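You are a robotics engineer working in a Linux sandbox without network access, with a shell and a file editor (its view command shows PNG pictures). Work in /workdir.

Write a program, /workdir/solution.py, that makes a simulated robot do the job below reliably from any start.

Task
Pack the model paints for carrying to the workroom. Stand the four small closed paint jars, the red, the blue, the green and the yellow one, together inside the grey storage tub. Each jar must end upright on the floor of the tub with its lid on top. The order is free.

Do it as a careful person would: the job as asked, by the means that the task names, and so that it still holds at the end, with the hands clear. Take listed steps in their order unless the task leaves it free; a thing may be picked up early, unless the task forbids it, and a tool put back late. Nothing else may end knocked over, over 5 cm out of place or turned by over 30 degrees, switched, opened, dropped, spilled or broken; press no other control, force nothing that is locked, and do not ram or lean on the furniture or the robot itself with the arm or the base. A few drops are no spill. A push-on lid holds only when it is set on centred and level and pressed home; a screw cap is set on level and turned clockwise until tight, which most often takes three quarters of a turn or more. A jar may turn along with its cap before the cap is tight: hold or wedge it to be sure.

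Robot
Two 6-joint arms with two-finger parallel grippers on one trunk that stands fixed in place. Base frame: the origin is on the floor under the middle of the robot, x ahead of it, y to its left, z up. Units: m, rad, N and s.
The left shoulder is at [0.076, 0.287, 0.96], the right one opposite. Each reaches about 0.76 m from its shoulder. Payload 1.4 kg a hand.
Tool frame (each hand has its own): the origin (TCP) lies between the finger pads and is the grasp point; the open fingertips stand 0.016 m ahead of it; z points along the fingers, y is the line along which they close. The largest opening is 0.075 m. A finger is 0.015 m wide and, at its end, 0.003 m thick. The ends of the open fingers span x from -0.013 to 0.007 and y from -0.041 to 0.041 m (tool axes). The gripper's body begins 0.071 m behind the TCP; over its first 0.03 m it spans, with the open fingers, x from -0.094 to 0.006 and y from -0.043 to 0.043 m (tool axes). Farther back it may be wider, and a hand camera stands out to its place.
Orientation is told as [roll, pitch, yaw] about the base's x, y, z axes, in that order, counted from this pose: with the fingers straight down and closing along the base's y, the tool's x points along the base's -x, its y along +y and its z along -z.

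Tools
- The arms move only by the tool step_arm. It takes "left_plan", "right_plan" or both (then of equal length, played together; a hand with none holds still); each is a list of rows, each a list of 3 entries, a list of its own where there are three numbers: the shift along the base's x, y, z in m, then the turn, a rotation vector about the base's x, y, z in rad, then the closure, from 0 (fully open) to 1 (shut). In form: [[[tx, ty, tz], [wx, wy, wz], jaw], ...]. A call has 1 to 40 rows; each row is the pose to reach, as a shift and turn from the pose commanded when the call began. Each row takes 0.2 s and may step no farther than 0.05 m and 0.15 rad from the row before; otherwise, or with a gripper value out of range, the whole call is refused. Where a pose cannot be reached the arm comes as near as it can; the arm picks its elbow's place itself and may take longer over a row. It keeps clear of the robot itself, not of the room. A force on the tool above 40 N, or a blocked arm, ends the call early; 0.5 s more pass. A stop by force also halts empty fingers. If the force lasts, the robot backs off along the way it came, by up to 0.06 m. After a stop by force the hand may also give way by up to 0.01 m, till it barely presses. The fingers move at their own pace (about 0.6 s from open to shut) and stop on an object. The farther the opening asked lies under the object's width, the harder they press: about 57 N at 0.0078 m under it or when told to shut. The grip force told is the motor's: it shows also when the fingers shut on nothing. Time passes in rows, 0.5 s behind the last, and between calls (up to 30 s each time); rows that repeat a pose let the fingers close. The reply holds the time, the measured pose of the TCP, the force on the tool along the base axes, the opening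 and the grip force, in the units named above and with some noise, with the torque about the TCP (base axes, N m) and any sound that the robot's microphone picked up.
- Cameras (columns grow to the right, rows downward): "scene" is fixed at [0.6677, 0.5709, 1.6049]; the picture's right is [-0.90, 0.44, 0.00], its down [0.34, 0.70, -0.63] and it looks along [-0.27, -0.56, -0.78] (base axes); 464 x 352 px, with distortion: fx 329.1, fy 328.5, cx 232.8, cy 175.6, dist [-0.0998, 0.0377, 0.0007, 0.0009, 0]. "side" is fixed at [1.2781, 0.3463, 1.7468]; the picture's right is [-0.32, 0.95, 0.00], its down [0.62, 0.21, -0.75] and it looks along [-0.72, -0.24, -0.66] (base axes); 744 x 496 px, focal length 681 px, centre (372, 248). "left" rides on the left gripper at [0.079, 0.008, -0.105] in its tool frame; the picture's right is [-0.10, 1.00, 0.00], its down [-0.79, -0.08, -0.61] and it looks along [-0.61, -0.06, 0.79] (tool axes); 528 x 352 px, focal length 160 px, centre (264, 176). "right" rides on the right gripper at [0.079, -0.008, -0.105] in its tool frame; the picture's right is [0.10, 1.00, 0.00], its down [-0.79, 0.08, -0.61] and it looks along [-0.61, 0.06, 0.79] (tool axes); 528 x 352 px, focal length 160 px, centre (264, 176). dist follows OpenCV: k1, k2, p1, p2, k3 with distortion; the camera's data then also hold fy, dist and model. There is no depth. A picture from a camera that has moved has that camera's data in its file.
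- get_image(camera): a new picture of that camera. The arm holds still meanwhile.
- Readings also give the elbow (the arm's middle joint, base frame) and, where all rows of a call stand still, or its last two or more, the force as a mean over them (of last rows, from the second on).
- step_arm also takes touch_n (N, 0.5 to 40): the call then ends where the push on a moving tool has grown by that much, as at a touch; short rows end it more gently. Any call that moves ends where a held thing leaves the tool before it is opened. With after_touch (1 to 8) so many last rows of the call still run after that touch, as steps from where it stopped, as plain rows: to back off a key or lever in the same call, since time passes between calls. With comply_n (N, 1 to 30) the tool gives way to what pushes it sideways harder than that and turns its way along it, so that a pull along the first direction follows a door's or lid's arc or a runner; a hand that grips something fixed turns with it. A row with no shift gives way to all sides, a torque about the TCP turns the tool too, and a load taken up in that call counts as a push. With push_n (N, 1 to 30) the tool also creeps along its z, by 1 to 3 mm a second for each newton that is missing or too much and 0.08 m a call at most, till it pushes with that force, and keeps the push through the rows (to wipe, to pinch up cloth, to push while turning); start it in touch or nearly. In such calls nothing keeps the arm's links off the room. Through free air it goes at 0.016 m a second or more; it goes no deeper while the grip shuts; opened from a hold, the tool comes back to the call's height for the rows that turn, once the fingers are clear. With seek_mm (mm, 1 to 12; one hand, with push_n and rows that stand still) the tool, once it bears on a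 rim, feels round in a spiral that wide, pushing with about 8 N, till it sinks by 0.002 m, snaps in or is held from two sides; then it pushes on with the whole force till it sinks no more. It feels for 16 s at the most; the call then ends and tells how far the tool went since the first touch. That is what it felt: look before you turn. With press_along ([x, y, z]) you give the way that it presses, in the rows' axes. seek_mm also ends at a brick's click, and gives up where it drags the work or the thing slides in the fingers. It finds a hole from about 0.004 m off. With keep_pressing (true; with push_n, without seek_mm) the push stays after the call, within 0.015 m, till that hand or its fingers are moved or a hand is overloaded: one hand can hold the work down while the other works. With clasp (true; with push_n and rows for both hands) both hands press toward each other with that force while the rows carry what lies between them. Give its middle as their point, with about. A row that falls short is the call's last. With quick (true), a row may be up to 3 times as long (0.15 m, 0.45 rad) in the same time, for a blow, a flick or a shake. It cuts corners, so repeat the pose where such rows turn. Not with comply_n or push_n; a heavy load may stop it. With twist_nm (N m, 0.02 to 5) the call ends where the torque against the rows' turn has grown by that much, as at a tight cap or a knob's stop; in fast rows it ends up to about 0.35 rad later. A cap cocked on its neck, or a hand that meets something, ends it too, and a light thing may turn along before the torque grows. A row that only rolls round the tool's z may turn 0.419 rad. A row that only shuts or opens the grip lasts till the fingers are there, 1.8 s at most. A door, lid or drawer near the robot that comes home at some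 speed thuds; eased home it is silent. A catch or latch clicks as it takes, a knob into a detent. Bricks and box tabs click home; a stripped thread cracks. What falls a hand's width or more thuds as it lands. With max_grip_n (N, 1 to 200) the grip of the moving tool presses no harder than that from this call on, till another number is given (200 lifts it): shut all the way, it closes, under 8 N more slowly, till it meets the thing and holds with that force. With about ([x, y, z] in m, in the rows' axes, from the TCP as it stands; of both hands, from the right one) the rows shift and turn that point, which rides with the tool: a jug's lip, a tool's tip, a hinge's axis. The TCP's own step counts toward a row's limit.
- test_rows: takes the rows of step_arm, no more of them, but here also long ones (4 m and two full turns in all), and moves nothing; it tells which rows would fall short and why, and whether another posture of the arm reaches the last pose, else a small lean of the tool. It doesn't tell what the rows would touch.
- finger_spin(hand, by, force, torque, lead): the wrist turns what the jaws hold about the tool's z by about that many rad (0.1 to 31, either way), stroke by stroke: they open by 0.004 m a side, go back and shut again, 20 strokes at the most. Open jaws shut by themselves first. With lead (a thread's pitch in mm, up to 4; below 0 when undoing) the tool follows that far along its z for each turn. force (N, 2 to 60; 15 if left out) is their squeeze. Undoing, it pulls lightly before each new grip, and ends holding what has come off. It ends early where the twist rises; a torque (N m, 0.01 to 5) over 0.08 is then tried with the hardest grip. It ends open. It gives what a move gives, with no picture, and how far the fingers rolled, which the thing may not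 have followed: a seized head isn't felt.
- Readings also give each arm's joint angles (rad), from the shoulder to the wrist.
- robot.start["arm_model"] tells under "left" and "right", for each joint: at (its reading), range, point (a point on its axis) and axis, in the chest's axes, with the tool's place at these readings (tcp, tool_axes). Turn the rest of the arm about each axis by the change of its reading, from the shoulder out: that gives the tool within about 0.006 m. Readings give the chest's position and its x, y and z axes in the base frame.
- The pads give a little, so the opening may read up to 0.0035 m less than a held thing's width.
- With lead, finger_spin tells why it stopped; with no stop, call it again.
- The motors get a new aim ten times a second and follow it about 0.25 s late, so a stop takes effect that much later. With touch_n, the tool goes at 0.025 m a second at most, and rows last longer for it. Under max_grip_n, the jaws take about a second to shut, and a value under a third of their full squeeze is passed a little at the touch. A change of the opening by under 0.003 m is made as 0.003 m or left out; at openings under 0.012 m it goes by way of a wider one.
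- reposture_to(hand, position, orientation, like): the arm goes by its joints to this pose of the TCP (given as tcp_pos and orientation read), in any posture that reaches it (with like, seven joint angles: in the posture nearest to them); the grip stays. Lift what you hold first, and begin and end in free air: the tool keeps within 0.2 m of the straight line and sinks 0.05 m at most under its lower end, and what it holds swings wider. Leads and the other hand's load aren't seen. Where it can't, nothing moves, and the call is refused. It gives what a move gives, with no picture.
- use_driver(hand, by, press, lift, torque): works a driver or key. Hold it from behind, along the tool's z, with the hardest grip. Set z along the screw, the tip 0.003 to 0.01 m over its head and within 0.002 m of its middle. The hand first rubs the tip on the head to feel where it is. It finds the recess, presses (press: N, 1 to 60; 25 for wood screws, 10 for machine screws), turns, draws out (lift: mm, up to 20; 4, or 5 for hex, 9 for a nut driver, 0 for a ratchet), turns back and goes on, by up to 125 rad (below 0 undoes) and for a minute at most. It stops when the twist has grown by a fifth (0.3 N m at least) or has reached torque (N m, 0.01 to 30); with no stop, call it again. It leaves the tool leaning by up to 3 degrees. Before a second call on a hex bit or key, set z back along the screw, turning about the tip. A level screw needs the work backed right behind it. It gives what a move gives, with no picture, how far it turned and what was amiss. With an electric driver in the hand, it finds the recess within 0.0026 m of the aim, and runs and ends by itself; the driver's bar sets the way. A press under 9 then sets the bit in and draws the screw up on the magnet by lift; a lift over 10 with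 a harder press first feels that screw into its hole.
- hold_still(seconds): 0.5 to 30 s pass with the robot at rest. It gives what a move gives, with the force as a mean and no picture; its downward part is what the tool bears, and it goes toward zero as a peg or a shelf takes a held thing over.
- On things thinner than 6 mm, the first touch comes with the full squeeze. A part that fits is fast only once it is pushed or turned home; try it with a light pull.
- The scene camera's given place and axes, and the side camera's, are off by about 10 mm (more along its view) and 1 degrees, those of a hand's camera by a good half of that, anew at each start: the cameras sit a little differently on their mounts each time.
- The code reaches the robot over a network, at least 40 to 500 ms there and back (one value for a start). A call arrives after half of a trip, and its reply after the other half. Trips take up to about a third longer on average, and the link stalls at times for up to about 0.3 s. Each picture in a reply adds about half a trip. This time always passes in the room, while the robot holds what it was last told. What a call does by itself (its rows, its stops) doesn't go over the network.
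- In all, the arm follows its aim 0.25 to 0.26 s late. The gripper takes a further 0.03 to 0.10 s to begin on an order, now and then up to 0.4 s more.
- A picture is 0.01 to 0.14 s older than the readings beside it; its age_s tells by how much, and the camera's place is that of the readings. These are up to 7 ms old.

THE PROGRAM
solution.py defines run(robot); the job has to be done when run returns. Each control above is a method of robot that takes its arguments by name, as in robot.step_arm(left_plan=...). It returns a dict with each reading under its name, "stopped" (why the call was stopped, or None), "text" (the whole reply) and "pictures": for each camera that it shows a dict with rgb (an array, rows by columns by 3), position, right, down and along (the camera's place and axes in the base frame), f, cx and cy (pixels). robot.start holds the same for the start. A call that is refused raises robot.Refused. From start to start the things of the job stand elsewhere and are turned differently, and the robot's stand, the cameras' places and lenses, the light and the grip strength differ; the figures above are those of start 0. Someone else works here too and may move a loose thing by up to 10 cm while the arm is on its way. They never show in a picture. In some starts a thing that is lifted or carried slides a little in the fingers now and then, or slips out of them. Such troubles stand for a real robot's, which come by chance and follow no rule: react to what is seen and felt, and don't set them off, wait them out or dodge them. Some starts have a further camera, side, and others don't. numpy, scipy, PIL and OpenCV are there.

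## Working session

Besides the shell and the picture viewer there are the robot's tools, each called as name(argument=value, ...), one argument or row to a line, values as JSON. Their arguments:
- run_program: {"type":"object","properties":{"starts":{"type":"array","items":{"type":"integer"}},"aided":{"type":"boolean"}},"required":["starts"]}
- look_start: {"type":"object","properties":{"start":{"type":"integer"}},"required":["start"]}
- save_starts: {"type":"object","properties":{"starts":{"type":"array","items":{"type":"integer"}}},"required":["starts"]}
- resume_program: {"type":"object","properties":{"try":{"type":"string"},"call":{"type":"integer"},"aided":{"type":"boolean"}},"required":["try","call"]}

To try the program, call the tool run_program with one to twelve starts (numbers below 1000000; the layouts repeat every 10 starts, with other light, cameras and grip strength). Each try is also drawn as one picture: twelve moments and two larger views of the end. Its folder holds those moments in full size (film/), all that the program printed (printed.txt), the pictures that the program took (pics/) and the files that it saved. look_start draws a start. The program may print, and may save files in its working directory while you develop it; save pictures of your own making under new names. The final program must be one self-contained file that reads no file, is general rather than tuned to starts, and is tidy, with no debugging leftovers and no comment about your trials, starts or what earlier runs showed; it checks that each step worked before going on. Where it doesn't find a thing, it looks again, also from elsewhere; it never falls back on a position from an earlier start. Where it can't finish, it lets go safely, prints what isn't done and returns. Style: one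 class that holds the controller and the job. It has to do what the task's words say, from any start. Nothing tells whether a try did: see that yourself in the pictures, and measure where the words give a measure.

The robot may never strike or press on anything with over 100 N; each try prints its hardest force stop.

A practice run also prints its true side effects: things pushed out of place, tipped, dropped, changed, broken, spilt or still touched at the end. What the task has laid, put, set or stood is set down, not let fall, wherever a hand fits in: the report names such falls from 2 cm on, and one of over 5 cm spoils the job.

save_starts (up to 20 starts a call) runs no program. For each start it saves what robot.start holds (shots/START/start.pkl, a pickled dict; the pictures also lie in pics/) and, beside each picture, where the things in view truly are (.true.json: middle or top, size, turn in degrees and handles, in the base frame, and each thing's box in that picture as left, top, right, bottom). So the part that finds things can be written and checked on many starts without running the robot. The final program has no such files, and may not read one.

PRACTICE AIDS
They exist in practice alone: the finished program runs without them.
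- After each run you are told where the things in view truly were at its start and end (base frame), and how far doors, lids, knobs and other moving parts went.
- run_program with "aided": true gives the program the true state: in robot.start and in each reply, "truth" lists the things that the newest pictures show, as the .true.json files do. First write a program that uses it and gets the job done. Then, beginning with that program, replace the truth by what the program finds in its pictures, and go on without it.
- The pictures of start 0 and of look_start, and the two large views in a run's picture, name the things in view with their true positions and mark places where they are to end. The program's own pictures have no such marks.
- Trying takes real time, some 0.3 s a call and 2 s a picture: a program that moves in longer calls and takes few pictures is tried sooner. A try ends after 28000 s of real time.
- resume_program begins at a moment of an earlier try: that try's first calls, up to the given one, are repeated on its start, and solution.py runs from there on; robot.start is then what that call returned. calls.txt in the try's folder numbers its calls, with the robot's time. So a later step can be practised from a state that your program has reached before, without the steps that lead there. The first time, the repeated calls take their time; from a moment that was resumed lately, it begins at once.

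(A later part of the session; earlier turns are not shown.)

```bash
cd /workdir && cat src/*.py | sed -n 421,825p
```

```text
    def paint_patches(self, view, colour):
        """Directions from the camera to the patches of one paint that could be a jar on the desk."""
        _, _, stats, middles = cv2.connectedComponentsWithStats((self.tint(view, colour) > 0).astype(np.uint8))
        origin, rays = self.rays(view, middles[1:])
        depth = (self.desk + 0.035 - origin[2]) / np.minimum(rays[:, 2], -0.05)
        slant = rays @ self.camera_poses(view, view.error)[1][0, :, 2]
        area = stats[1:, cv2.CC_STAT_AREA] * (depth / view.focal[0]) ** 2 * slant ** 3 / (2 * JAR_RADIUS) ** 2
        places = (origin + depth[:, None] * rays)[:, :2]
        likely = ((places > WORK_AREA[0]) & (places < WORK_AREA[1])).all(axis=1) & (area > 0.1) & (area < 2.5)
        return origin, rays[likely][np.argsort(-area[likely])[:6]]

    def sight_jar(self, view, colour, origin, ray):
        """The jar, standing, lying or on its lid, that best explains the paint seen along a ray."""
        def place_at(height):
            return origin + ray * (self.desk + height - origin[2]) / ray[2]

        def fit_near(place, axes, sway=0.0):
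            centre = np.r_[place[:2], self.ground(place) + self.rest_height(axes[0])]
            return self.fit_jar(patch, centre, axes, np.array([0.015, 0.015, 0.002]), sway)

        def credit(fit):
            as_known = known and fit.axis @ known.axis > 0.8 and np.linalg.norm(fit.centre - known.centre) < 0.02
            return fit.value + (30 * abs(fit.axis[2]) if as_known else 15 * fit.axis[2])

        known = self.jars.get(colour)
        patch = self.cut_patch(view, colour, place_at(0.03))
        ray = ray + (patch.paint > 0) @ patch.rays
        patch = self.cut_patch(view, colour, place_at(0.03))
        fit = fit_near(place_at(0.037), [UP])
        if fit.match < 0.8 or fit.label < 0.4:
            headings = np.radians(np.arange(0, 360, 12))
            lying = fit_near(place_at(JAR_RADIUS), np.c_[np.cos(headings), np.sin(headings), 0 * headings], 0.08)
            fallen = [fit_near(lying.centre, [way * self.at_rest(lying.axis)], 0.05) for way in (1, -1)]
            fit = max(fit, *fallen, fit_near(place_at(0.03), [-UP]), key=credit)
        unusual = fit.axis[2] < 0.7 and self.outside_tub(fit.centre) > 0
        likeness = fit.match + 0.15 * fit.label - 0.08 * unusual
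        distance = np.linalg.norm(fit.centre - origin)
        fit.sharpness = view.focal[0] / distance ** 2
        fit.clear = distance < 0.36 and fit.shown > 0.75
        fit.merit = 0.0 if fit.clear and likeness < 0.62 else (likeness - 0.4) * fit.shown
        return fit

    def locate(self, colour, views):
        """Updates where a jar is from these pictures. Tells whether they show it."""
        sightings, known = [], self.jars.get(colour)
        for view in views:
            origin, rays = self.paint_patches(view, colour)
            sightings += [self.sight_jar(view, colour, origin, ray) for ray in rays]
        sightings = [fit for fit in sightings if fit.merit > 0.05]

        def alike(lead):
            return [fit for fit in sightings if np.linalg.norm(fit.centre - lead.centre) < 0.025]

        def belief(lead):
            misses = sum(np.linalg.norm(lead.centre - place) < 0.025 for place in self.misses[colour])
            expectation = -0.1 * misses
            if known and not misses:
                moved = np.linalg.norm(lead.centre - known.centre)
                expectation = np.interp(moved, [0.02, 0.04, 0.13, 0.2], [0.15, 0, 0, -0.1])
            return np.linalg.norm([fit.merit for fit in alike(lead)], 4) + expectation

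        best = max(sightings, key=belief, default=None)
        if best is None or belief(best) < 0.26:
            return False
        fit = max(alike(best), key=lambda other: other.merit ** 2 * other.sharpness)
        unchanged = known and np.linalg.norm(fit.centre - known.centre) < 0.02 and fit.axis @ known.axis > 0.8
        self.note_jar(colour, fit.centre, fit.axis, bool(fit.clear or (unchanged and known.checked)))
        return True

    @staticmethod
    def at_rest(axis):
        """The nearest direction of its axis in which a jar can rest."""
        axis = axis * (UP if abs(axis[2]) > 0.7 else 1 - UP)
        return axis / np.linalg.norm(axis)

    @staticmethod
    def rest_height(axis):
        return JAR_HEIGHT / 2 if abs(axis[2]) > 0.7 else JAR_RADIUS

    def note_jar(self, colour, place, axis, checked):
        centre = np.r_[place[:2], self.ground(place) + self.rest_height(axis)]
        self.jars[colour] = SimpleNamespace(colour=colour, centre=centre, axis=self.at_rest(axis), checked=checked)
    # ------------------------------------------------------------------ kinematics

    @staticmethod
    def attitude(yaw, pitch=0.0, roll=0.0):
        """Tool axes for a heading, a forward lean of the fingers and a sideways lean."""
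        angles = np.stack(np.broadcast_arrays(yaw, roll, -np.asarray(pitch)), axis=-1)
        return Rotation.from_euler("ZXY", angles).as_matrix() @ FINGERS_DOWN

    @staticmethod
    def angles_of(axes):
        yaw, roll, pitch = Rotation.from_matrix(axes @ FINGERS_DOWN).as_euler("ZXY")
        return np.array([yaw, -pitch, roll])

    @staticmethod
    def wrap(angle):
        return (angle + np.pi) % (2 * np.pi) - np.pi

    def build_arm(self, name):
        """Link lengths and joint limits of one arm, from the robot's own model."""
        model = self.state["arm_model"][name]
        chest = np.array(self.state["chest position"])
        point = np.array(model["point"]) + chest
        tcp, axes = np.array(model["tcp"]) + chest, np.array(model["tool_axes"]).T
        wrist = point[6] + axes[:, 2] * ((point[5] - point[6]) @ axes[:, 2])
        arm = SimpleNamespace(
            name=name, side=np.sign(point[0, 1]), base=point[0, :2],
            shoulder=(np.linalg.norm((point[1] - point[0])[:2]), point[1, 2]),
            upper=np.linalg.norm(point[3] - point[1]), fore=np.linalg.norm(point[4] - point[3]),
            neck=np.linalg.norm(wrist - point[4]), wrist=(wrist - tcp) @ axes,
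            gap=FULL_GAP, sag=np.zeros(3), mount=np.zeros(3), error=np.zeros(6))
        used = [1, 3, 4, 5, 6]
        limits = np.array(model["range"])[used]
        offset = self.solve_arm(arm, tcp[None], axes[None])[0] - np.array(model["at"])[used]
        arm.limits = limits + offset[:, None]
        arm.limits[3:] = limits[3:] - limits[3:].mean(axis=1, keepdims=True)
        arm.limits[1, 0] = 0.25  # never stretch the elbow straight
        return arm

    @staticmethod
    def solve_arm(arm, points, axes):
        """Shoulder, elbow and wrist angles for many tool poses. Out of reach, the elbow's is negative."""
        wrist = points + axes @ arm.wrist
        flat = wrist[:, :2] - arm.base
        radius = np.linalg.norm(flat, axis=1)
        out = np.c_[flat / radius[:, None], np.zeros(len(flat))]
        fingers = axes[:, :, 2]
        pitch = np.arctan2((fingers * out).sum(1), -fingers[:, 2])
        swing = np.arcsin(np.clip(fingers[:, 1] * out[:, 0] - fingers[:, 0] * out[:, 1], -1, 1))
        back = -out * np.cos(pitch)[:, None] - UP * np.sin(pitch)[:, None]
        roll = np.arctan2((axes[:, :, 1] * back).sum(1), (axes[:, :, 0] * back).sum(1))
        ahead = radius - arm.neck * np.sin(pitch) - arm.shoulder[0]
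        above = wrist[:, 2] + arm.neck * np.cos(pitch) - arm.shoulder[1]
        cosine = (ahead ** 2 + above ** 2 - arm.upper ** 2 - arm.fore ** 2) / (2 * arm.upper * arm.fore)
        elbow = np.arccos(np.clip(cosine, -1, 1)) - np.maximum(cosine - 1, 0)
        shoulder = np.arctan2(ahead, above) - np.arctan2(
            arm.fore * np.sin(elbow), arm.upper + arm.fore * np.cos(elbow))
        return np.c_[shoulder, elbow, np.pi - pitch - shoulder - elbow, swing, roll]

    @staticmethod
    def as_read(arm, points, axes):
        """What the motors must tell for the tool to be truly at these poses."""
        return points - arm.error[3:], Rotation.from_rotvec(-arm.error[:3]).as_matrix() @ axes

    def joint_room(self, arm, points, axes):
        """How far the joint nearest to its end is from it, for many tool poses."""
        angles = self.solve_arm(arm, *self.as_read(arm, points, axes))
        return np.minimum(angles - arm.limits[:, 0], arm.limits[:, 1] - angles).min(axis=1)

    @staticmethod
    def bearing(arm, points):
        return np.arctan2(points[..., 1] - arm.base[1], points[..., 0] - arm.base[0])

    def hinges(self, arm, points):
        """Level axes about which a tool at these points leans outward."""
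        bearing = self.bearing(arm, points)
        return np.c_[np.sin(bearing), -np.cos(bearing), np.zeros(len(points))]

    def eased(self, arm, points, axes, margin=JOINT_MARGIN):
        """Leans each pose outward just as far as the arm needs to reach it; tells which it reaches."""
        notch = Rotation.from_rotvec(0.02 * self.hinges(arm, points)).as_matrix()
        result, short = axes.copy(), np.arange(len(points))
        for _ in range(55):
            short = short[self.joint_room(arm, points[short], result[short]) < margin]
            if not len(short):
                break
            result[short] = notch[short] @ result[short]
        result[short] = axes[short]
        return result, ~np.isin(np.arange(len(points)), short)

    # ------------------------------------------------------------------ planning

    @staticmethod
    def hand_shape(arm, gap):
        """Balls (centres in the tool frame, radii) that cover the fingers, the body and the camera.

        The last one is for the wrist's motor, which stands out from there in the plane of the arm.
        """
        half = gap / 2
        mirrored = [
            ((0.004, half + 0.001, 0.014), (0.007, half + 0.004, -0.015), 3, 0.002),
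            ((0.007, half + 0.004, -0.015), (0.009, half + 0.019, -0.058), 4, 0.002),
            ((-0.010, half + 0.001, 0.014), (-0.080, half + 0.003, -0.055), 6, 0.002),
            ((0.009, half + 0.018, -0.064), (-0.085, half + 0.018, -0.060), 6, 0.004),
            ((-0.088, half + 0.018, -0.062), (-0.088, 0.010, -0.062), 3, 0.006),
            ((0.004, 0.041, -0.073), (-0.092, 0.041, -0.073), 3, 0.002)]
        single = [
            ((-0.010, 0.0, -0.112), (0.079, 0.008 * arm.side, -0.112), 7, 0.006),
            ((0.086, 0.008 * arm.side, -0.114), (0.086, 0.008 * arm.side, -0.114), 1, 0.018),
            ((-0.044, 0.0, -0.110), (-0.044, 0.0, -0.190), 4, 0.034),
            (arm.wrist, arm.wrist, 1, 0.04)]
        runs = [(np.linspace(a, b, n) * [1, s, 1], r) for a, b, n, r in mirrored for s in (1, -1)]
        runs += [(np.linspace(a, b, n), r) for a, b, n, r in single]
        centres = np.vstack([points for points, _ in runs])
        radii = np.concatenate([np.full(len(points), r) for points, r in runs])
        return centres, radii + 0.04 * np.linalg.norm(centres, axis=1)

    def to_tub(self, points):
        """Level coordinates along and across the tub."""
        x, y, yaw = self.tub
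        return (points[..., :2] - [x, y]) @ np.array([[np.cos(yaw), -np.sin(yaw)], [np.sin(yaw), np.cos(yaw)]])

    @staticmethod
    def box_distance(first, second):
        return np.hypot(np.maximum(first, 0), np.maximum(second, 0)) + np.minimum(np.maximum(first, second), 0)

    def outside_tub(self, points):
        """Level distance from the tub's outer wall; negative within it."""
        beyond = np.abs(self.to_tub(points)) - TUB_HALF
        return self.box_distance(beyond[..., 0], beyond[..., 1])

    def ground(self, points):
        return self.desk + TUB_FLOOR * (self.outside_tub(points) < 0)

    def clearance(self, arm, grips, axes, gap, others):
        """Least distance of the hand from the tub's walls, the ground and other jars, for many poses."""
        if len(grips) > 1000:
            return np.concatenate([self.clearance(arm, grips[first:first + 1000], axes[first:first + 1000], gap, others)
                                   for first in range(0, len(grips), 1000)])
        centres, radii = self.hand_shape(arm, gap)
        balls = grips[:, None] + (centres - PAD) @ axes.transpose(0, 2, 1)
        outward = np.cross(self.hinges(arm, balls[:, -1]), axes[:, :, 2])
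        balls[:, -1] += 0.06 * outward / np.linalg.norm(outward, axis=1, keepdims=True)
        level = self.outside_tub(balls)
        level = np.where((self.outside_tub(grips) < 0)[:, None], -level - TUB_WALL, level)
        room = self.box_distance(level, balls[..., 2] - self.desk - TUB_HEIGHT)
        over_ground = balls[..., 2] - self.ground(grips)[:, None]
        room = np.minimum(room, np.where(centres[:, 2] > -0.03, np.inf, over_ground))
        for jar in others:
            offset = balls - jar.centre
            along = offset @ jar.axis
            across = np.sqrt(np.maximum(np.einsum("...k,...k", offset, offset) - along ** 2, 0))
            room = np.minimum(room, self.box_distance(across - JAR_RADIUS, np.abs(along) - JAR_HEIGHT / 2))
        return (room - radii).min(axis=1)

    @staticmethod
    def cheapest(cost, group, count=1):
        """Indices of the `count` cheapest entries in each group."""
        order = np.lexsort((cost, group))
        rank = np.arange(len(order)) - np.searchsorted(group[order], group[order])
        return order[rank < count]

    @staticmethod
    def combinations(*values):
        return np.stack(np.meshgrid(*values, indexing="ij"), axis=-1).reshape(-1, len(values))

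    def options(self, arm, grips, angles, gap, others, cost):
        """Those of many grip points and (yaw, pitch, roll) that the hand can come straight down to, with costs."""
        axes = self.attitude(*angles.T)
        joint_room = self.joint_room(arm, grips - axes @ PAD, axes)
        cost = cost + 4 * np.exp(-np.maximum(joint_room, 0) / 0.06) + 3 * angles[:, 1] ** 2 + 10 * angles[:, 2] ** 2
        cost += 0.15 * (angles[:, 0] - self.bearing(arm, grips)) ** 2
        for point, tried in self.setbacks:
            cost += 5 * np.exp(-(((grips - point) / 0.04) ** 2 + ((angles - tried) / 0.4) ** 2).sum(axis=1))
        live = np.flatnonzero(joint_room > JOINT_MARGIN)
        room = np.full(len(grips), np.inf)
        for rise in (0.0, 0.02, 0.045, 0.07, 0.1):
            if not len(live):
                break
            points = grips[live] + rise * UP
            leaning, reached = self.eased(arm, points - axes[live] @ PAD, axes[live])
            room[live] = np.minimum(room[live], self.clearance(arm, points, leaning, gap, others))
            live = live[reached & (room[live] > -0.002)]
            live = live[self.cheapest(cost[live] + 10 * np.exp(-room[live] / 0.008), angles[live, 1], 500)]
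        return SimpleNamespace(grips=grips[live], angles=angles[live], axes=axes[live],
                               cost=cost[live] + 10 * np.exp(-room[live] / 0.008))

    @staticmethod
    def as_held(axis, width):
        """A jar's axis in the tool frame once the pads have squared it up, from its sides or from its ends."""
        axis = axis * ([0, 1, 0] if width == JAR_HEIGHT else [1, 0, 1])
        return axis / (np.linalg.norm(axis, axis=-1, keepdims=True) + 1e-9)

    @staticmethod
    def grip_point(jar, width, roll):
        """Where the pads meet a jar; on a lying one, high enough for the fingertips to clear the ground."""
        if jar.axis[2]:
            return jar.centre + np.outer(np.full_like(roll, GRIP_HEIGHT - JAR_HEIGHT / 2), UP)
        return jar.centre + 0.006 * jar.axis * (width < JAR_HEIGHT) + np.outer(0.003 + 0.03 * np.abs(roll), UP)

    def pick_options(self, arm, jar, width):
        """Ways to grip a jar, each with the axis that the jar then has in the hand."""
        angles = np.radians(self.combinations(np.arange(-110, 111, 5), PITCHES, [-10, -5, 0, 5, 10]))
        angles[:, 0] += self.bearing(arm, jar.centre)
        axis = jar.axis @ self.attitude(*angles.T)
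        skew = ((axis - self.as_held(axis, width)) ** 2).sum(axis=1)
        angles, skew = angles[skew < 0.15], skew[skew < 0.15]
        picks = self.options(arm, self.grip_point(jar, width, angles[:, 2]), angles, width + PICK_PLAY,
                             self.others([jar]), 25 * skew)
        picks.held = self.as_held(jar.axis @ picks.axes, width)
        return picks

    def others(self, jars):
        return [other for other in self.jars.values() if other.colour not in [jar.colour for jar in jars]]

    @staticmethod
    def crowding(spots, neighbours):
        """Cost of standing a jar at each spot for its nearness to these neighbours."""
        distance = np.linalg.norm(spots[:, None, :2] - np.reshape(neighbours, (-1, 3))[:, :2], axis=-1)
        return np.exp((0.062 - distance) / 0.011).sum(axis=1)

    def tub_spots(self):
        x, y, yaw = self.tub
        local = self.combinations(np.linspace(-0.105, 0.105, 13), np.linspace(-0.066, 0.066, 9), [0.0])
        return Rotation.from_euler("z", yaw).apply(local) + [x, y, self.desk + TUB_FLOOR]

    def desk_spots(self):
        """Spots that are known to be on the desk and free: among the places where jars have stood."""
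        places = np.array(list(self.homes.values()))
        toward = np.vstack([places, self.tub[:2]]) - places[:, None]
        toward *= np.minimum(0.05 / (np.linalg.norm(toward, axis=-1, keepdims=True) + 1e-9), 0.5)
        spots = (places[:, None] + toward).reshape(-1, 2)
        return np.c_[spots, np.full(len(spots), self.desk)]

    def place_options(self, arm, spots, pitches, width, upright, others, reserved=()):
        """Ways to stand a jar, or to lay it, at one of the spots."""
        table = self.combinations(np.arange(len(spots)), np.arange(-105, 106, 15), pitches, [-6, 0, 6])
        index, angles = table[:, 0].astype(int), np.radians(table[:, 1:])
        angles[:, 0] += self.bearing(arm, spots)[index]
        grips = spots[index] + (GRIP_HEIGHT if upright else JAR_RADIUS + 0.004) * UP
        crowding = self.crowding(spots, [jar.centre for jar in others] + list(reserved))
        return self.options(arm, grips, angles, width + RELEASE_PLAY, others, crowding[index])

    def resting_costs(self, arm, ways, held, upright):
        """Cost of each way to set down (rows) for each axis that the jar may have in the hand (columns).

        A jar is laid with its lid toward the arm if possible, since it is then easy to stand up.
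        """
        axes = (ways.axes @ held.T).transpose(0, 2, 1)
        tilt = np.abs(np.arccos(np.clip(axes[..., 2], -1, 1)) - (0 if upright else np.pi / 2))
        cost = ways.cost[:, None] + np.where(tilt < (0.4 if self.load else 0.28), 35 * tilt ** 2, np.inf)
        if upright:
            return cost
        bearing = self.bearing(arm, ways.grips)[:, None]
        return cost + 3 * np.exp(2 * (axes[..., 0] * np.cos(bearing) + axes[..., 1] * np.sin(bearing)))

    def pair_up(self, arm, jar, width, ways, upright):
        """For each spot, the best plan to pick a jar up and set it down there in one of these ways."""
        picks = self.pick_options(arm, jar, width)
        if not len(picks.cost) or not len(ways.cost):
            return []
        best = self.cheapest(picks.cost, (picks.held * 12).round() @ [1, 100, 10000])
        costs = self.resting_costs(arm, ways, picks.held[best], upright) + picks.cost[best]
        pick, cost = best[costs.argmin(axis=1)], costs.min(axis=1)
        return [SimpleNamespace(jar=jar, arm=arm, width=width, upright=upright, cost=cost[way], reserved=[],
                                angles=picks.angles[pick[way]], pick_cost=picks.cost[pick[way]],
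                                spot=ways.grips[way], spot_angles=ways.angles[way],
                                into_tub=self.outside_tub(ways.grips[way]) < 0)
                for way in self.cheapest(cost, ways.grips @ [1, 1000, 0]) if np.isfinite(cost[way])]

    def arms_for(self, jar):
        return [arm for arm in self.arms if jar.centre[1] * arm.side > -0.15]

    def share_out(self, waiting):
        """Gives each waiting jar an arm, a way to grip it and a spot, so that all fit into the tub."""
        spots, width = self.tub_spots(), 2 * JAR_RADIUS
        costs, plans, ways = np.full((len(waiting), len(spots)), 100.0), {}, {}
        for row, jar in enumerate(waiting):
            for arm in self.arms_for(jar):
                if arm.name not in ways:
                    ways[arm.name] = self.place_options(arm, spots, PITCHES, width, True, self.others(waiting))
                for plan in self.pair_up(arm, jar, width, ways[arm.name], True):
                    key = row, np.linalg.norm(spots - plan.spot, axis=1).argmin()
                    if plan.cost < costs[key]:
                        costs[key], plans[key] = plan.cost, plan
        near = np.stack([self.crowding(spots, spot) for spot in spots])
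        chosen, total = np.zeros((1, 0), int), np.zeros(1)
        for row in range(len(waiting)):
            grown = total[:, None] + costs[row] + sum(near[column] for column in chosen.T)
            old, new = np.unravel_index(np.argsort(grown, axis=None)[:4000], grown.shape)
            chosen, total = np.c_[chosen[old], new], grown[old, new]
        plans = [plans[key] for key in enumerate(chosen[0]) if key in plans]
        for plan in plans:
            plan.reserved = [other.spot for other in plans if other is not plan]
        return plans

    def detours(self, jar):
        """Plans that put a jar down on the desk, from where it can be gripped better."""
        plans = []
        for width, upright in ((2 * JAR_RADIUS, True), (2 * JAR_RADIUS, False), (JAR_HEIGHT, False)):
            if (jar.axis[2] > 0 and not upright) or (jar.axis[2] and width == JAR_HEIGHT):
                continue
            for arm in self.arms_for(jar):
                ways = self.place_options(arm, self.desk_spots(), PITCHES, width, upright, self.others([jar]))
                stretch = np.maximum(np.linalg.norm(ways.grips[:, :2] - arm.base, axis=1) - 0.4, 0)
                ways.cost += 30 * stretch + np.exp((0.1 - self.outside_tub(ways.grips)) / 0.03)
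                ways.cost += (5 if upright else 10) * (1 + self.detours_made[jar.colour])
                plans += self.pair_up(arm, jar, width, ways, upright)
        return plans

    def next_plan(self, waiting):
        """The jar to move next, and how. Fallen jars come first, then those that are easiest to get at."""
        def rank(plan):
            way = np.linalg.norm(self.pads(plan.arm)[0][:2] - self.tub[:2])
            return plan.pick_cost + 3 * way + 8 * (plan.jar.axis[2] > 0) + 8 * self.detours_made[plan.jar.colour]

        direct, plans = self.share_out(waiting), []
        for jar in waiting:
            choice = [plan for plan in direct if plan.jar is jar]
            if self.homes and self.detours_made[jar.colour] < 4 and (not choice or choice[0].cost > 8):
                choice += self.detours(jar)
            plans += sorted(choice, key=lambda plan: plan.cost)[:1]
        return min(plans, key=rank, default=None)
```

```bash
cd /workdir && cat src/*.py | sed -n 826,1230p; cat trace.py; cat ed.py tr.sh
```

```text
    # ------------------------------------------------------------------ moving

    def pads(self, arm):
        """The true place of the middle of the finger pads, and the tool's true axes."""
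        tcp, axes = self.true_pose(arm)
        return tcp + axes @ PAD, axes

    def holding(self, arm):
        return arm.gap == 0 and self.state[arm.name + "_finger_gap"] > JAR_RADIUS

    def blocked(self):
        return bool(self.state["stopped"]) or "leant on" in self.state["text"]

    def send(self, arm, rows):
        """Plays rows of shift and turn, with the fingers going to `arm.gap`. False if they ended early.

        Keeps `arm.sag`, the way from where the tool is to where it is commanded to be.
        """
        closure = float(np.clip(1 - arm.gap / FULL_GAP, 0, 1))
        plan = [[row[:3], row[3:], closure] for row in np.asarray(rows, float).tolist()]
        aim = self.read_pose(arm)[0] + arm.sag + plan[-1][0]
        self.state = self.robot.step_arm(**{arm.name + "_plan": plan}, max_grip_n=GRIP_FORCE)
        if self.state["stopped"]:
            arm.sag = np.zeros(3)
        elif "out of reach" not in self.state["text"]:
            arm.sag = np.clip(aim - self.read_pose(arm)[0], -0.05, 0.05)
            return True
        return False

    def set_gap(self, arm, gap):
        arm.gap = gap
        return self.send(arm, np.zeros((2, 6)))

    def follow(self, arm, points, axes, step):
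        """Takes the TCP from where it is through true poses, in rows of at most `step`."""
        tcp, tool = self.read_pose(arm)
        points, axes = self.as_read(arm, points, axes)
        points, turns = np.vstack([tcp, points]), Rotation.from_matrix(np.vstack([tool[None], axes]))
        effort = np.maximum(np.linalg.norm(np.diff(points, axis=0), axis=1) / step,
                            (turns[1:] * turns[:-1].inv()).magnitude() / 0.12)
        effort = np.r_[0, np.cumsum(effort + 1e-6)]
        marks = np.linspace(0, effort[-1], int(np.ceil(effort[-1])) + 1)
        points = np.column_stack([np.interp(marks, effort, column) for column in points.T])
        turns = Slerp(effort, turns)(marks)
        for first in range(0, len(marks) - 1, 24):
            part = slice(first + 1, first + 25)
            if not self.send(arm, np.c_[points[part] - points[first], (turns[part] * turns[first].inv()).as_rotvec()]):
                return False
        return True

    def move(self, arm, point, angles, step=0.03, within=0.008):
        """Takes the pads straight to a point and (yaw, pitch, roll). False if something was in the way.

        The soft joints come to rest short of their aim, so what is left is commanded again.
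        """
        shares = np.linspace(0, 1, 41)[1:, None]
        margin, pushed, miss = JOINT_MARGIN, 0.0, np.inf
        for _ in range(6):
            start, tool = self.pads(arm)
            points = start + shares * (point - start)
            axes = self.attitude(*(angles + (1 - shares) * (self.angles_of(tool) - angles)).T)
            axes = self.eased(arm, points - axes @ PAD + np.clip(arm.sag, -0.02, 0.02), axes, margin)[0]
            played = self.follow(arm, points - axes @ PAD, axes, step)
            left = point - self.pads(arm)[0]
            miss = np.linalg.norm(left)
            if self.blocked() or (left[2] < -0.004 and self.state[arm.name + "_contact_force"][2] > BLOCKING_FORCE):
                miss = np.inf
            if played or miss == np.inf:
                pushed += miss
            else:
                margin += 0.05
            if miss < within or pushed > 0.05:
                break
        if miss < within + 0.005:
            return True
        self.ease_off(arm)
        return False

    def ease_off(self, arm):
        """Takes back a command that lies far beyond where the tool is held up."""
        excess = arm.sag - np.clip(arm.sag, [-0.01, -0.01, 0.0], 0.015)
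        if excess.any():
            self.send(arm, np.outer([0.5, 1], np.r_[-excess, 0, 0, 0]))

    def rise(self, arm, angles=None, height=CARRY_HEIGHT):
        """Goes straight up until the hand and its load are clear of the tub."""
        point, tool = self.pads(arm)
        if point[2] > self.desk + height - 0.008:
            return True
        return self.move(arm, np.r_[point[:2], self.desk + height], self.angles_of(tool) if angles is None else angles,
                         step=0.018)

    def park(self, arm, lookout=LOOKOUTS[0]):
        """Takes an empty hand out of the way, to where its camera overlooks the desk."""
        x, y, z, yaw, pitch = lookout
        point, angles = np.array([x, y * arm.side, z]), np.array([yaw * arm.side, pitch, 0.0])
        if np.linalg.norm(self.pads(arm)[0] - point) < 0.04:
            return
        if self.desk is not None and self.pads(arm)[0][2] < self.desk + CARRY_HEIGHT + 0.04:
            self.rise(arm)
            self.move(arm, np.r_[point[:2], self.desk + CARRY_HEIGHT + 0.02], angles, within=0.03)
        arm.gap = FULL_GAP
        self.move(arm, point, angles, within=0.025)

    # ------------------------------------------------------------------ the job

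    def calibrate(self):
        """Parks both hands and finds where their cameras sit."""
        first = [self.make_view(arm.name, self.state["pictures"][arm.name]) for arm in self.arms]
        for arm, view in zip(self.arms, first):
            self.park(arm)
            self.calibrate_mount(arm, [view, self.look(arm.name)])

    def survey(self):
        """Takes a picture with every camera, and finds the tub anew unless they show it in its place."""
        views = [self.look(camera) for camera in self.cameras]
        if self.tub is None or np.mean([self.anchor(view) for view in views]) < 0.6:
            self.find_tub(views)
        return views

    def look_around(self):
        """Looks for the tub and the jars with all cameras, from further places while any is missing."""
        missing = list(COLOURS)
        for lookout in LOOKOUTS:
            for arm in self.arms:
                self.park(arm, lookout)
            views = self.survey()
            if self.tub is not None:
                missing = [colour for colour in missing if not self.locate(colour, views)]
            if not missing:
                break
        for jar in list(self.jars.values()):
            if jar.colour in missing and self.packed(jar):
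                jar.checked = False
            elif jar.colour in missing:
                del self.jars[jar.colour]
            elif self.outside_tub(jar.centre) > 0:
                self.homes.setdefault(jar.colour, jar.centre[:2])

    def look_from(self, arm):
        """A picture by a hand's camera, anchored on the tub, which is looked for if it isn't in its place."""
        view = self.look(arm.name)
        if self.anchor(view):
            return view
        return self.survey()[self.cameras.index(arm.name)]

    def glance(self, arm, colour):
        """Looks for a jar with one hand's camera, and looks around if that doesn't show it."""
        if not self.locate(colour, [self.look_from(arm)]):
            if colour in self.jars and not self.packed(self.jars[colour]):
                self.misses[colour].append(self.jars[colour].centre)
            self.look_around()

    def packed(self, jar):
        return self.outside_tub(jar.centre) < 0 and jar.axis[2] > 0

    def go_over(self, arm, place, angles):
        """Takes an empty hand over a place, with the other hand out of its way."""
        for other in self.arms:
            if other is not arm:
                self.park(other)
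        return self.rise(arm) and self.move(arm, np.r_[place[:2], self.desk + CARRY_HEIGHT], angles)

    def approach(self, plan):
        """Brings the open hand over a jar and looks at it. False if the jar is not as the plan has it."""
        yaw, pitch, _ = plan.angles
        back = max(0.1 * (pitch - 0.3), 0) * np.array([np.cos(yaw), np.sin(yaw), 0])  # keeps the jar in view
        plan.arm.gap = plan.width + PICK_PLAY
        self.go_over(plan.arm, plan.jar.centre - back, plan.angles)
        self.glance(plan.arm, plan.jar.colour)
        jar = self.jars.get(plan.jar.colour)
        return bool(jar) and np.linalg.norm(jar.centre - plan.jar.centre) < 0.015 and jar.axis @ plan.jar.axis > 0.97

    def track(self, arm, colour):
        """Looks at a jar from close by and corrects its place and the hand's height. False if it has gone."""
        jar, view = self.jars[colour], self.look(arm.name)
        sway = 0.0 if jar.axis[2] else 0.08
        fit = self.fit_jar(self.cut_patch(view, colour, jar.centre), jar.centre, jar.axis, 0.008, sway)
        if fit.shown > 0.85 and fit.match > 0.75:
            rise = np.clip(jar.centre[2] - fit.centre[2], -0.004, 0.004)
            self.adopt_error(view, view.error + np.r_[0, 0, 0, rise * UP])
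        on_ground = np.array([0.008, 0.008, 0.0003])
        fit = self.fit_jar(self.cut_patch(view, colour, jar.centre), jar.centre, jar.axis, on_ground, sway)
        if fit.shown < 0.3:
            return True
        if fit.match < 0.55:
            return False
        self.note_jar(colour, fit.centre, fit.axis, True)
        return np.linalg.norm(fit.centre - jar.centre) < 0.012

    def pick(self, plan):
        """Comes down on a jar in stages, looking at it from each, and grips it."""
        arm, colour = plan.arm, plan.jar.colour
        picks = self.pick_options(arm, self.jars[colour], plan.width)
        if not len(picks.cost):
            return False
        angles = picks.angles[np.argmin(picks.cost + (picks.angles - plan.angles) ** 2 @ [10, 60, 0])]

        def aim():
            return self.grip_point(self.jars[colour], plan.width, angles[2:])[0]

        arm.gap = plan.width + PICK_PLAY
        if np.abs(angles - plan.angles).max() > 0.15 or np.linalg.norm((aim() - self.pads(arm)[0])[:2]) > 0.02:
            self.go_over(arm, aim(), angles)
        for height, within in ((0.06, 0.005), (0.037, 0.002), (0.0, 0.002)):
            if not self.move(arm, aim() + height * UP, angles, 0.012, within):
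                self.setbacks.append((aim(), angles))
                return False
            if not self.track(arm, colour):
                return False
        if np.linalg.norm(aim() - self.pads(arm)[0]) > 0.0025 and not self.move(arm, aim(), angles, 0.012, 0.002):
            return False
        self.set_gap(arm, 0.0)
        if abs(self.state[arm.name + "_finger_gap"] + 0.001 - plan.width) > 0.005:
            self.setbacks.append((aim(), angles))
            self.set_gap(arm, plan.width + PICK_PLAY)
            return False
        jar, (point, tool) = self.jars[colour], self.pads(arm)
        self.load = SimpleNamespace(arm=arm, jar=jar, width=plan.width, point=point, angles=angles,
                                    offset=(jar.centre - point) @ tool * [1, 0, 1],
                                    axis=self.as_held(jar.axis @ tool, plan.width))
        return True

    def check_load(self, view):
        """Sees how the jar sits in the fingers. False if it has left them."""
        load = self.load
        if not self.holding(load.arm):
            return False
        point, tool = self.pads(load.arm)
        centre = point + tool @ load.offset
        fit = self.fit_jar(self.cut_patch(view, load.jar.colour, centre), centre, tool @ load.axis, 0.012, 0.04)
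        if fit.shown > 0.7 and fit.match > 0.65:
            load.offset = (fit.centre - point) @ tool * [1, 0, 1]
            load.axis = self.as_held(fit.axis @ tool, load.width)
        return True

    def hang(self, angles):
        """How far the held jar reaches below the pads when the hand is at these angles."""
        tool = self.attitude(*angles)
        return self.rest_height(tool @ self.load.axis) - (tool @ self.load.offset)[2]

    def carry_to(self, place, angles):
        """Takes the held jar over a place, high enough to pass the tub's rim."""
        arm, height = self.load.arm, CARRY_HEIGHT + max(self.hang(angles) - GRIP_HEIGHT, 0)
        return self.rise(arm, height=height) and self.move(arm, np.r_[place[:2], self.desk + height], angles, 0.025)

    def choose_spot(self, plan):
        """Fits the plan's spot to how the jar now sits in the hand. Tells how much it changed."""
        load = self.load
        spots = self.tub_spots() if plan.into_tub else self.desk_spots()
        pitches = np.degrees(plan.spot_angles[1]) + np.arange(-15, 16, 3)
        ways = self.place_options(load.arm, spots, pitches, load.width, plan.upright, self.others([load.jar]), plan.reserved)
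        change = np.linalg.norm(ways.grips - plan.spot, axis=1) + 0.1 * np.abs(ways.angles - plan.spot_angles).sum(axis=1)
        cost = self.resting_costs(load.arm, ways, load.axis[None], plan.upright)[:, 0] + 5 * change
        if not np.isfinite(cost).any():
            return np.inf
        plan.spot, plan.spot_angles = ways.grips[cost.argmin()], ways.angles[cost.argmin()]
        return change[cost.argmin()]

    def deliver(self, plan):
        """Lifts the held jar, takes it over its spot, looks, and sets it down."""
        arm = plan.arm
        if not self.rise(arm, self.load.angles) or not self.check_load(self.look(arm.name)):
            return False
        for attempt in range(5):
            if not self.carry_to(plan.spot, plan.spot_angles):
                return False
            if not self.check_load(self.look_from(arm)):
                return False
            change = self.choose_spot(plan)
            if change == np.inf:
                return False
            if change > 0.07 and attempt < 2:
                continue
            if (change < 0.012 or self.carry_to(plan.spot, plan.spot_angles)) and self.set_down(plan.spot, plan.spot_angles):
                return True
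            if not self.holding(arm):
                return False
            self.setbacks.append((plan.spot, plan.spot_angles))
        return False

    def set_down(self, place, angles):
        """Lowers the held jar until the ground stops it, and lets go there. False if anything else stops it."""
        arm = self.load.arm
        spot = np.r_[place[:2], self.ground(place) + self.hang(angles)]
        if not (self.move(arm, spot + 0.05 * UP, angles, 0.018, 0.004)
                and self.move(arm, spot + 0.008 * UP, angles, 0.012, 0.05)
                and self.touch_down(arm, spot[2] - 0.03)
                and self.pads(arm)[0][2] < spot[2] + 0.018):
            return False
        self.let_go(angles)
        return True

    def touch_down(self, arm, lowest):
        """Sinks in small steps until the held jar rests on something."""
        heights = [self.pads(arm)[0][2]]
        while len(heights) < 4 or heights[-4] - heights[-1] > 0.003:
            played = self.send(arm, np.outer([0.5, 1], [0, 0, -0.004, 0, 0, 0]))
            heights.append(self.pads(arm)[0][2])
            if not played or self.blocked() or heights[-1] < lowest:
                return False
        return self.holding(arm)

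    def let_go(self, angles):
        """Takes the pressure off a jar that has been set down, opens the fingers and rises."""
        load, arm = self.load, self.load.arm
        point, tool = self.pads(arm)
        self.send(arm, [[0, 0, 0.007, 0, 0, 0]])
        self.set_gap(arm, load.width + RELEASE_PLAY)
        self.note_jar(load.jar.colour, point + tool @ load.offset, tool @ load.axis, False)
        self.load = None
        self.rise(arm, angles)

    def free_hand(self):
        """Puts a held jar back where it was taken from, or notes where it has slipped out, and opens the hand."""
        load, arm = self.load, self.load.arm
        if self.holding(arm):
            self.setbacks.append((load.point, load.angles))
            self.carry_to(load.point, load.angles)
        if self.holding(arm) and self.set_down(load.point, load.angles):
            return
        if self.holding(arm):
            self.touch_down(arm, self.desk)
            self.let_go(load.angles)
            return
        self.note_jar(load.jar.colour, self.pads(arm)[0], load.jar.axis, False)
        self.load = None
        self.rise(arm)
        self.set_gap(arm, FULL_GAP)

    def inspect(self, colour):
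        """Looks from above at a jar in the tub, or into the tub for one that is missing."""
        place = self.jars[colour].centre[:2] if colour in self.jars else self.tub[:2]
        arm = max(self.arms, key=lambda arm: arm.side * place[1])
        bearing, reach = self.bearing(arm, place), min(np.linalg.norm(place - arm.base) + 0.02, 0.55)
        arm.gap = FULL_GAP
        self.go_over(arm, arm.base + reach * np.array([np.cos(bearing), np.sin(bearing)]), np.array([bearing, 0, 0]))
        self.glance(arm, colour)

    def transfer(self, plan):
        """Carries out a plan as far as it goes, and looks where the jar has ended up."""
        colour = plan.jar.colour
        if not self.pick(plan):
            self.rise(plan.arm)
        elif not self.deliver(plan):
            self.free_hand()
            self.look_around()
            return
        elif not plan.into_tub:
            self.detours_made[colour] += 1
        self.glance(plan.arm, colour)

    def undone(self):
        """The colours of the jars that have not been seen upright in the tub from close by."""
        done = [jar.colour for jar in self.jars.values() if self.packed(jar) and jar.checked]
        return [colour for colour in COLOURS if colour not in done]

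    def pack(self):
        """Moves jars until a fresh look at everything leaves nothing that can be done."""
        self.calibrate()
        self.look_around()
        if self.tub is None:
            print("The tub was not found.")
            return
        fresh, inspected = True, set()
        for _ in range(MOST_ROUNDS):
            waiting = [jar for jar in self.jars.values() if not self.packed(jar)]
            unsure = sorted(set(self.undone()) - inspected - {jar.colour for jar in waiting})
            plan = self.next_plan(waiting) if waiting and not unsure else None
            if unsure:
                inspected.add(unsure[0])
                self.inspect(unsure[0])
            elif plan:
                fresh = False
                if self.approach(plan):
                    inspected.clear()
                    self.transfer(plan)
            elif fresh:
                return
            else:
                self.look_around()
                fresh = True

    def clear_away(self):
        if self.load:
            self.free_hand()
        for arm in self.arms:
            self.park(arm)

    def run(self):
        for stage in (self.pack, self.clear_away):
            try:
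                stage()
            except self.robot.Refused as refusal:
                print("The robot refused a move:", refusal)
        if self.undone():
            print("Not done: these jars were not seen upright in the tub:", ", ".join(self.undone()))
        else:
            print("Done: all four jars stand upright in the tub.")


def run(robot):
    PaintPacker(robot).run()


# ---- development tracing (not part of the final file)
def run(robot):
    import pickle,time,functools,traceback
    np.set_printoptions(precision=3,suppress=True,linewidth=200)
    out=[];log=[];depth=[0]
    def fmt(x):
        if isinstance(x,SimpleNamespace):
            if hasattr(x,'match'): return '%s ax%s m%.2f s%.2f l%.2f'%(x.centre,x.axis.round(2),x.match,x.shown,x.label)
            if hasattr(x,'spot'): return '<%s %s %s %s->%s %s c%.1f>'%(x.jar.colour,x.arm.name,x.jar.centre,np.degrees(x.angles).round(),x.spot,np.degrees(x.spot_angles).round(),x.cost)
            return getattr(x,'name',None) or getattr(x,'colour','?')
        if isinstance(x,(list,tuple)): return '['+' '.join(map(fmt,x))+']'
        if isinstance(x,(float,np.floating)): return '%.3f'%x
        if isinstance(x,dict): return 'all'
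        if isinstance(x,np.ndarray) and x.size>6: return '..'
        return str(x)
    c=PaintPacker(robot);stack=[]
    def say(s): out.append('%6.1f %s%s'%(c.state['clock'],' '*len(stack),s))
    c.say=say
    def wrap(n,pre,extra=None):
        if not hasattr(c,n): return
        f=getattr(c,n)
        def g(*a,**k):
            if n=='fit_jar' and stack[-1:] not in(['track'],['check_load']): return f(*a,**k)
            if pre: say(n+' '+' '.join(map(fmt,a)))
            stack.append(n);n0=calls[0]
            try: r=f(*a,**k)
            finally: stack.pop()
            say(('/'+n if pre else n+' '+(' '.join(map(fmt,a)) if n!='fit_jar' else ''))+' => '+fmt(r)+(' '+extra(a,calls[0]-n0) if extra else ''))
            if (r is False or r is np.False_) and n!='anchor' and not(n in('move','deliver') and 'left the tool' in c.state['text']): ev.append('%s@%d'%(n,c.state['clock']))
            return r
        setattr(c,n,g)
    calls=[0];ev=[]
    er=lambda e:'%s %s'%(np.degrees(e[:3]).round(1),(e[3:]*1000).round())
    for n in('look_around','approach','pick','deliver','set_down','free_hand','inspect'): wrap(n,True)
    for n in('fit_jar','calibrate_mount','set_gap','next_plan','choose_spot'): wrap(n,False)
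    wrap('find_tub',False,lambda a,k:'%s %s'%(c.tub,c.desk))
    wrap('track',False,lambda a,k:er(a[0].error))
    wrap('anchor',False,lambda a,k:er(a[0].error))
    wrap('locate',False,lambda a,k:'%s %s'%(c.jars[a[0]].centre,[c.jars[a[0]].axis.round(2).tolist(),bool(c.jars[a[0]].checked)]) if a[0] in c.jars else '')
    wrap('check_load',False,lambda a,k:'%s %s'%((c.load.offset*1000).round(),c.load.axis))
    wrap('move',False,lambda a,k:'n%d miss %s F%s gap %s'%(k,((c.pads(a[0])[0]-a[1])*1000).round(1),c.state[a[0].name+'_contact_force'],c.state[a[0].name+'_finger_gap']))
    send=c.send
    def send2(arm,rows,*a,**k):
        r=send(arm,rows,*a,**k);calls[0]+=1;s=c.state
        ex=[l[:150] for l in s['text'].split('\n') if not l.startswith(('left_','right_','chest','clock','left joints','right joints'))]
        if s['stopped'] or ex: say('!! %s %s'%(s['stopped'],ex));ev.append('!!%s@%d'%('slip' if 'left the tool' in s['text'] else 'short' if 'out of reach' in s['text'] else str(s['stopped'] or ex)[-50:],s['clock']))
        if stack[-1:]==['set_down']: say('z %.4f F%s'%(c.pads(arm)[0][2],s[arm.name+'_contact_force']))
        return r
    c.send=send2
    def look(camera):
        for l in log[:-4]: l['view']={'error':l['view']['error']}
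        o=robot.get_image(camera=camera);v=c.make_view(camera,o['pictures'][camera])
        log.append(dict(tag='/'.join(stack),cam=camera,pic=o['pictures'][camera],truth=o.get('truth'),state={k:x for k,x in c.state.items() if k not in('pictures','truth')},view=v.__dict__,tub=c.tub,desk=c.desk,jars={k:(j.centre,j.axis) for k,j in c.jars.items()}))
        say('pic %d %s'%(len(log)-1,camera)+(' '+' '.join('%s/%d'%(t['centre'],t['tilt']) for t in o['truth'] if t['name']=='paint pot') if o.get('truth') else ''))
        return v
    c.look=look
    try: (EXPERIMENT(c) if 'EXPERIMENT' in globals() else c.run())
    except Exception: out.append(traceback.format_exc());print(out[-1][-400:])
    for l in log: l['error']=l.pop('view')['error']
    pickle.dump(dict(log=log,mount=[a.mount for a in c.arms],start={k:x for k,x in robot.start.items()},tub=c.tub,desk=c.desk),open('log2.pkl','wb'))
    open('out.txt','w').write('\n'.join(out));import resource;print('t=%d %dMB'%(c.state['clock'],resource.getrusage(0).ru_maxrss//1000),' '.join(ev)[:300])
def sub(f,a,b):
    s=open('src/'+f).read();assert s.count(a)==1,(f,a,s.count(a));open('src/'+f,'w').write(s.replace(a,b))
def between(f,a,b,new):
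    s=open('src/'+f).read();i=s.index(a);j=s.index(b,i) if b else len(s);open('src/'+f,'w').write(s[:i]+new+s[j:])
#!/bin/bash
# tr.sh run t0 t1 [grep -v pattern]
awk -v a=$2 -v b=$3 '$1>=a && $1<=b' runs/$1/out.txt | grep -v " z 0\.\|${4:-XXXX}" | tr -s ' ' | cut -c1-${W:-150}
```

```bash
cd /workdir && cp -r src src_v3 && ls runs | tail -30 && W=170 ./tr.sh 009_start44 0 400 | grep -n "=> False" | head; cat slips.py
```

```text
006_start27
006_start28
006_start29
006_start3
006_start30
006_start33
006_start34
007_start21
007_start22
007_start26
007_start27
007_start29
007_start3
007_start33
008_start40
008_start41
008_start42
008_start43
008_start44
008_start45
008_start46
008_start47
009_start43
009_start44
009_start48
009_start49
009_start50
009_start52
009_start56
009_start57
125: 109.6 move right [ 0.59 -0.177 0.774] [-1.608 -0.175 0. ] 0.012 0.002 => False n7 miss [ 3. -0.2 11.3] F[-7.4, -1.0, -0.8] gap 0.0609
126: 109.6 /pick => False
270: 241.6 move left [0.605 0.295 0.919] [-1.648 -0.349 0.175] => False n1 miss [ -2.7 0.5 -56.9] F[-12.7, 2.8, -1.2] gap 0.0042
271: 241.6 /deliver => False
320: 283.6 move left [0.615 0.307 0.919] [-1.797 -0.436 0.175] => False n1 miss [ -2.7 3.5 -65.7] F[-10.7, 2.8, 0.0] gap 0.0063
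321: 283.6 /deliver => False
import re,sys,glob
for f in sorted(glob.glob('runs/*/out.txt')):
    if f.split('/')[1]<sys.argv[1]: continue
    L=[' '.join(l.split()) for l in open(f).read().split('\n')]
    for i,l in enumerate(L):
        if 'left the tool' in l:
            pk=[x for x in L[:i] if ' pick <' in x][-1];col=pk.split('<')[1].split()[0]
            lo=[x for x in L[:i] if 'locate '+col in x][-1];nx=[x for x in L[i:] if 'locate '+col in x and '=> True' in x][:1]
            m=re.search(r'move \w+ \[.*?\] (\[.*?\]).* miss (\[.*?\])',L[i+1])
            print(f.split('/')[1],l.split()[0],re.search(r'row \d+',l).group(0) if 'row' in l else '',m and m.groups(),lo.split('True',1)[-1][:48],'->',nx and nx[0].split('True',1)[1][:48])
```

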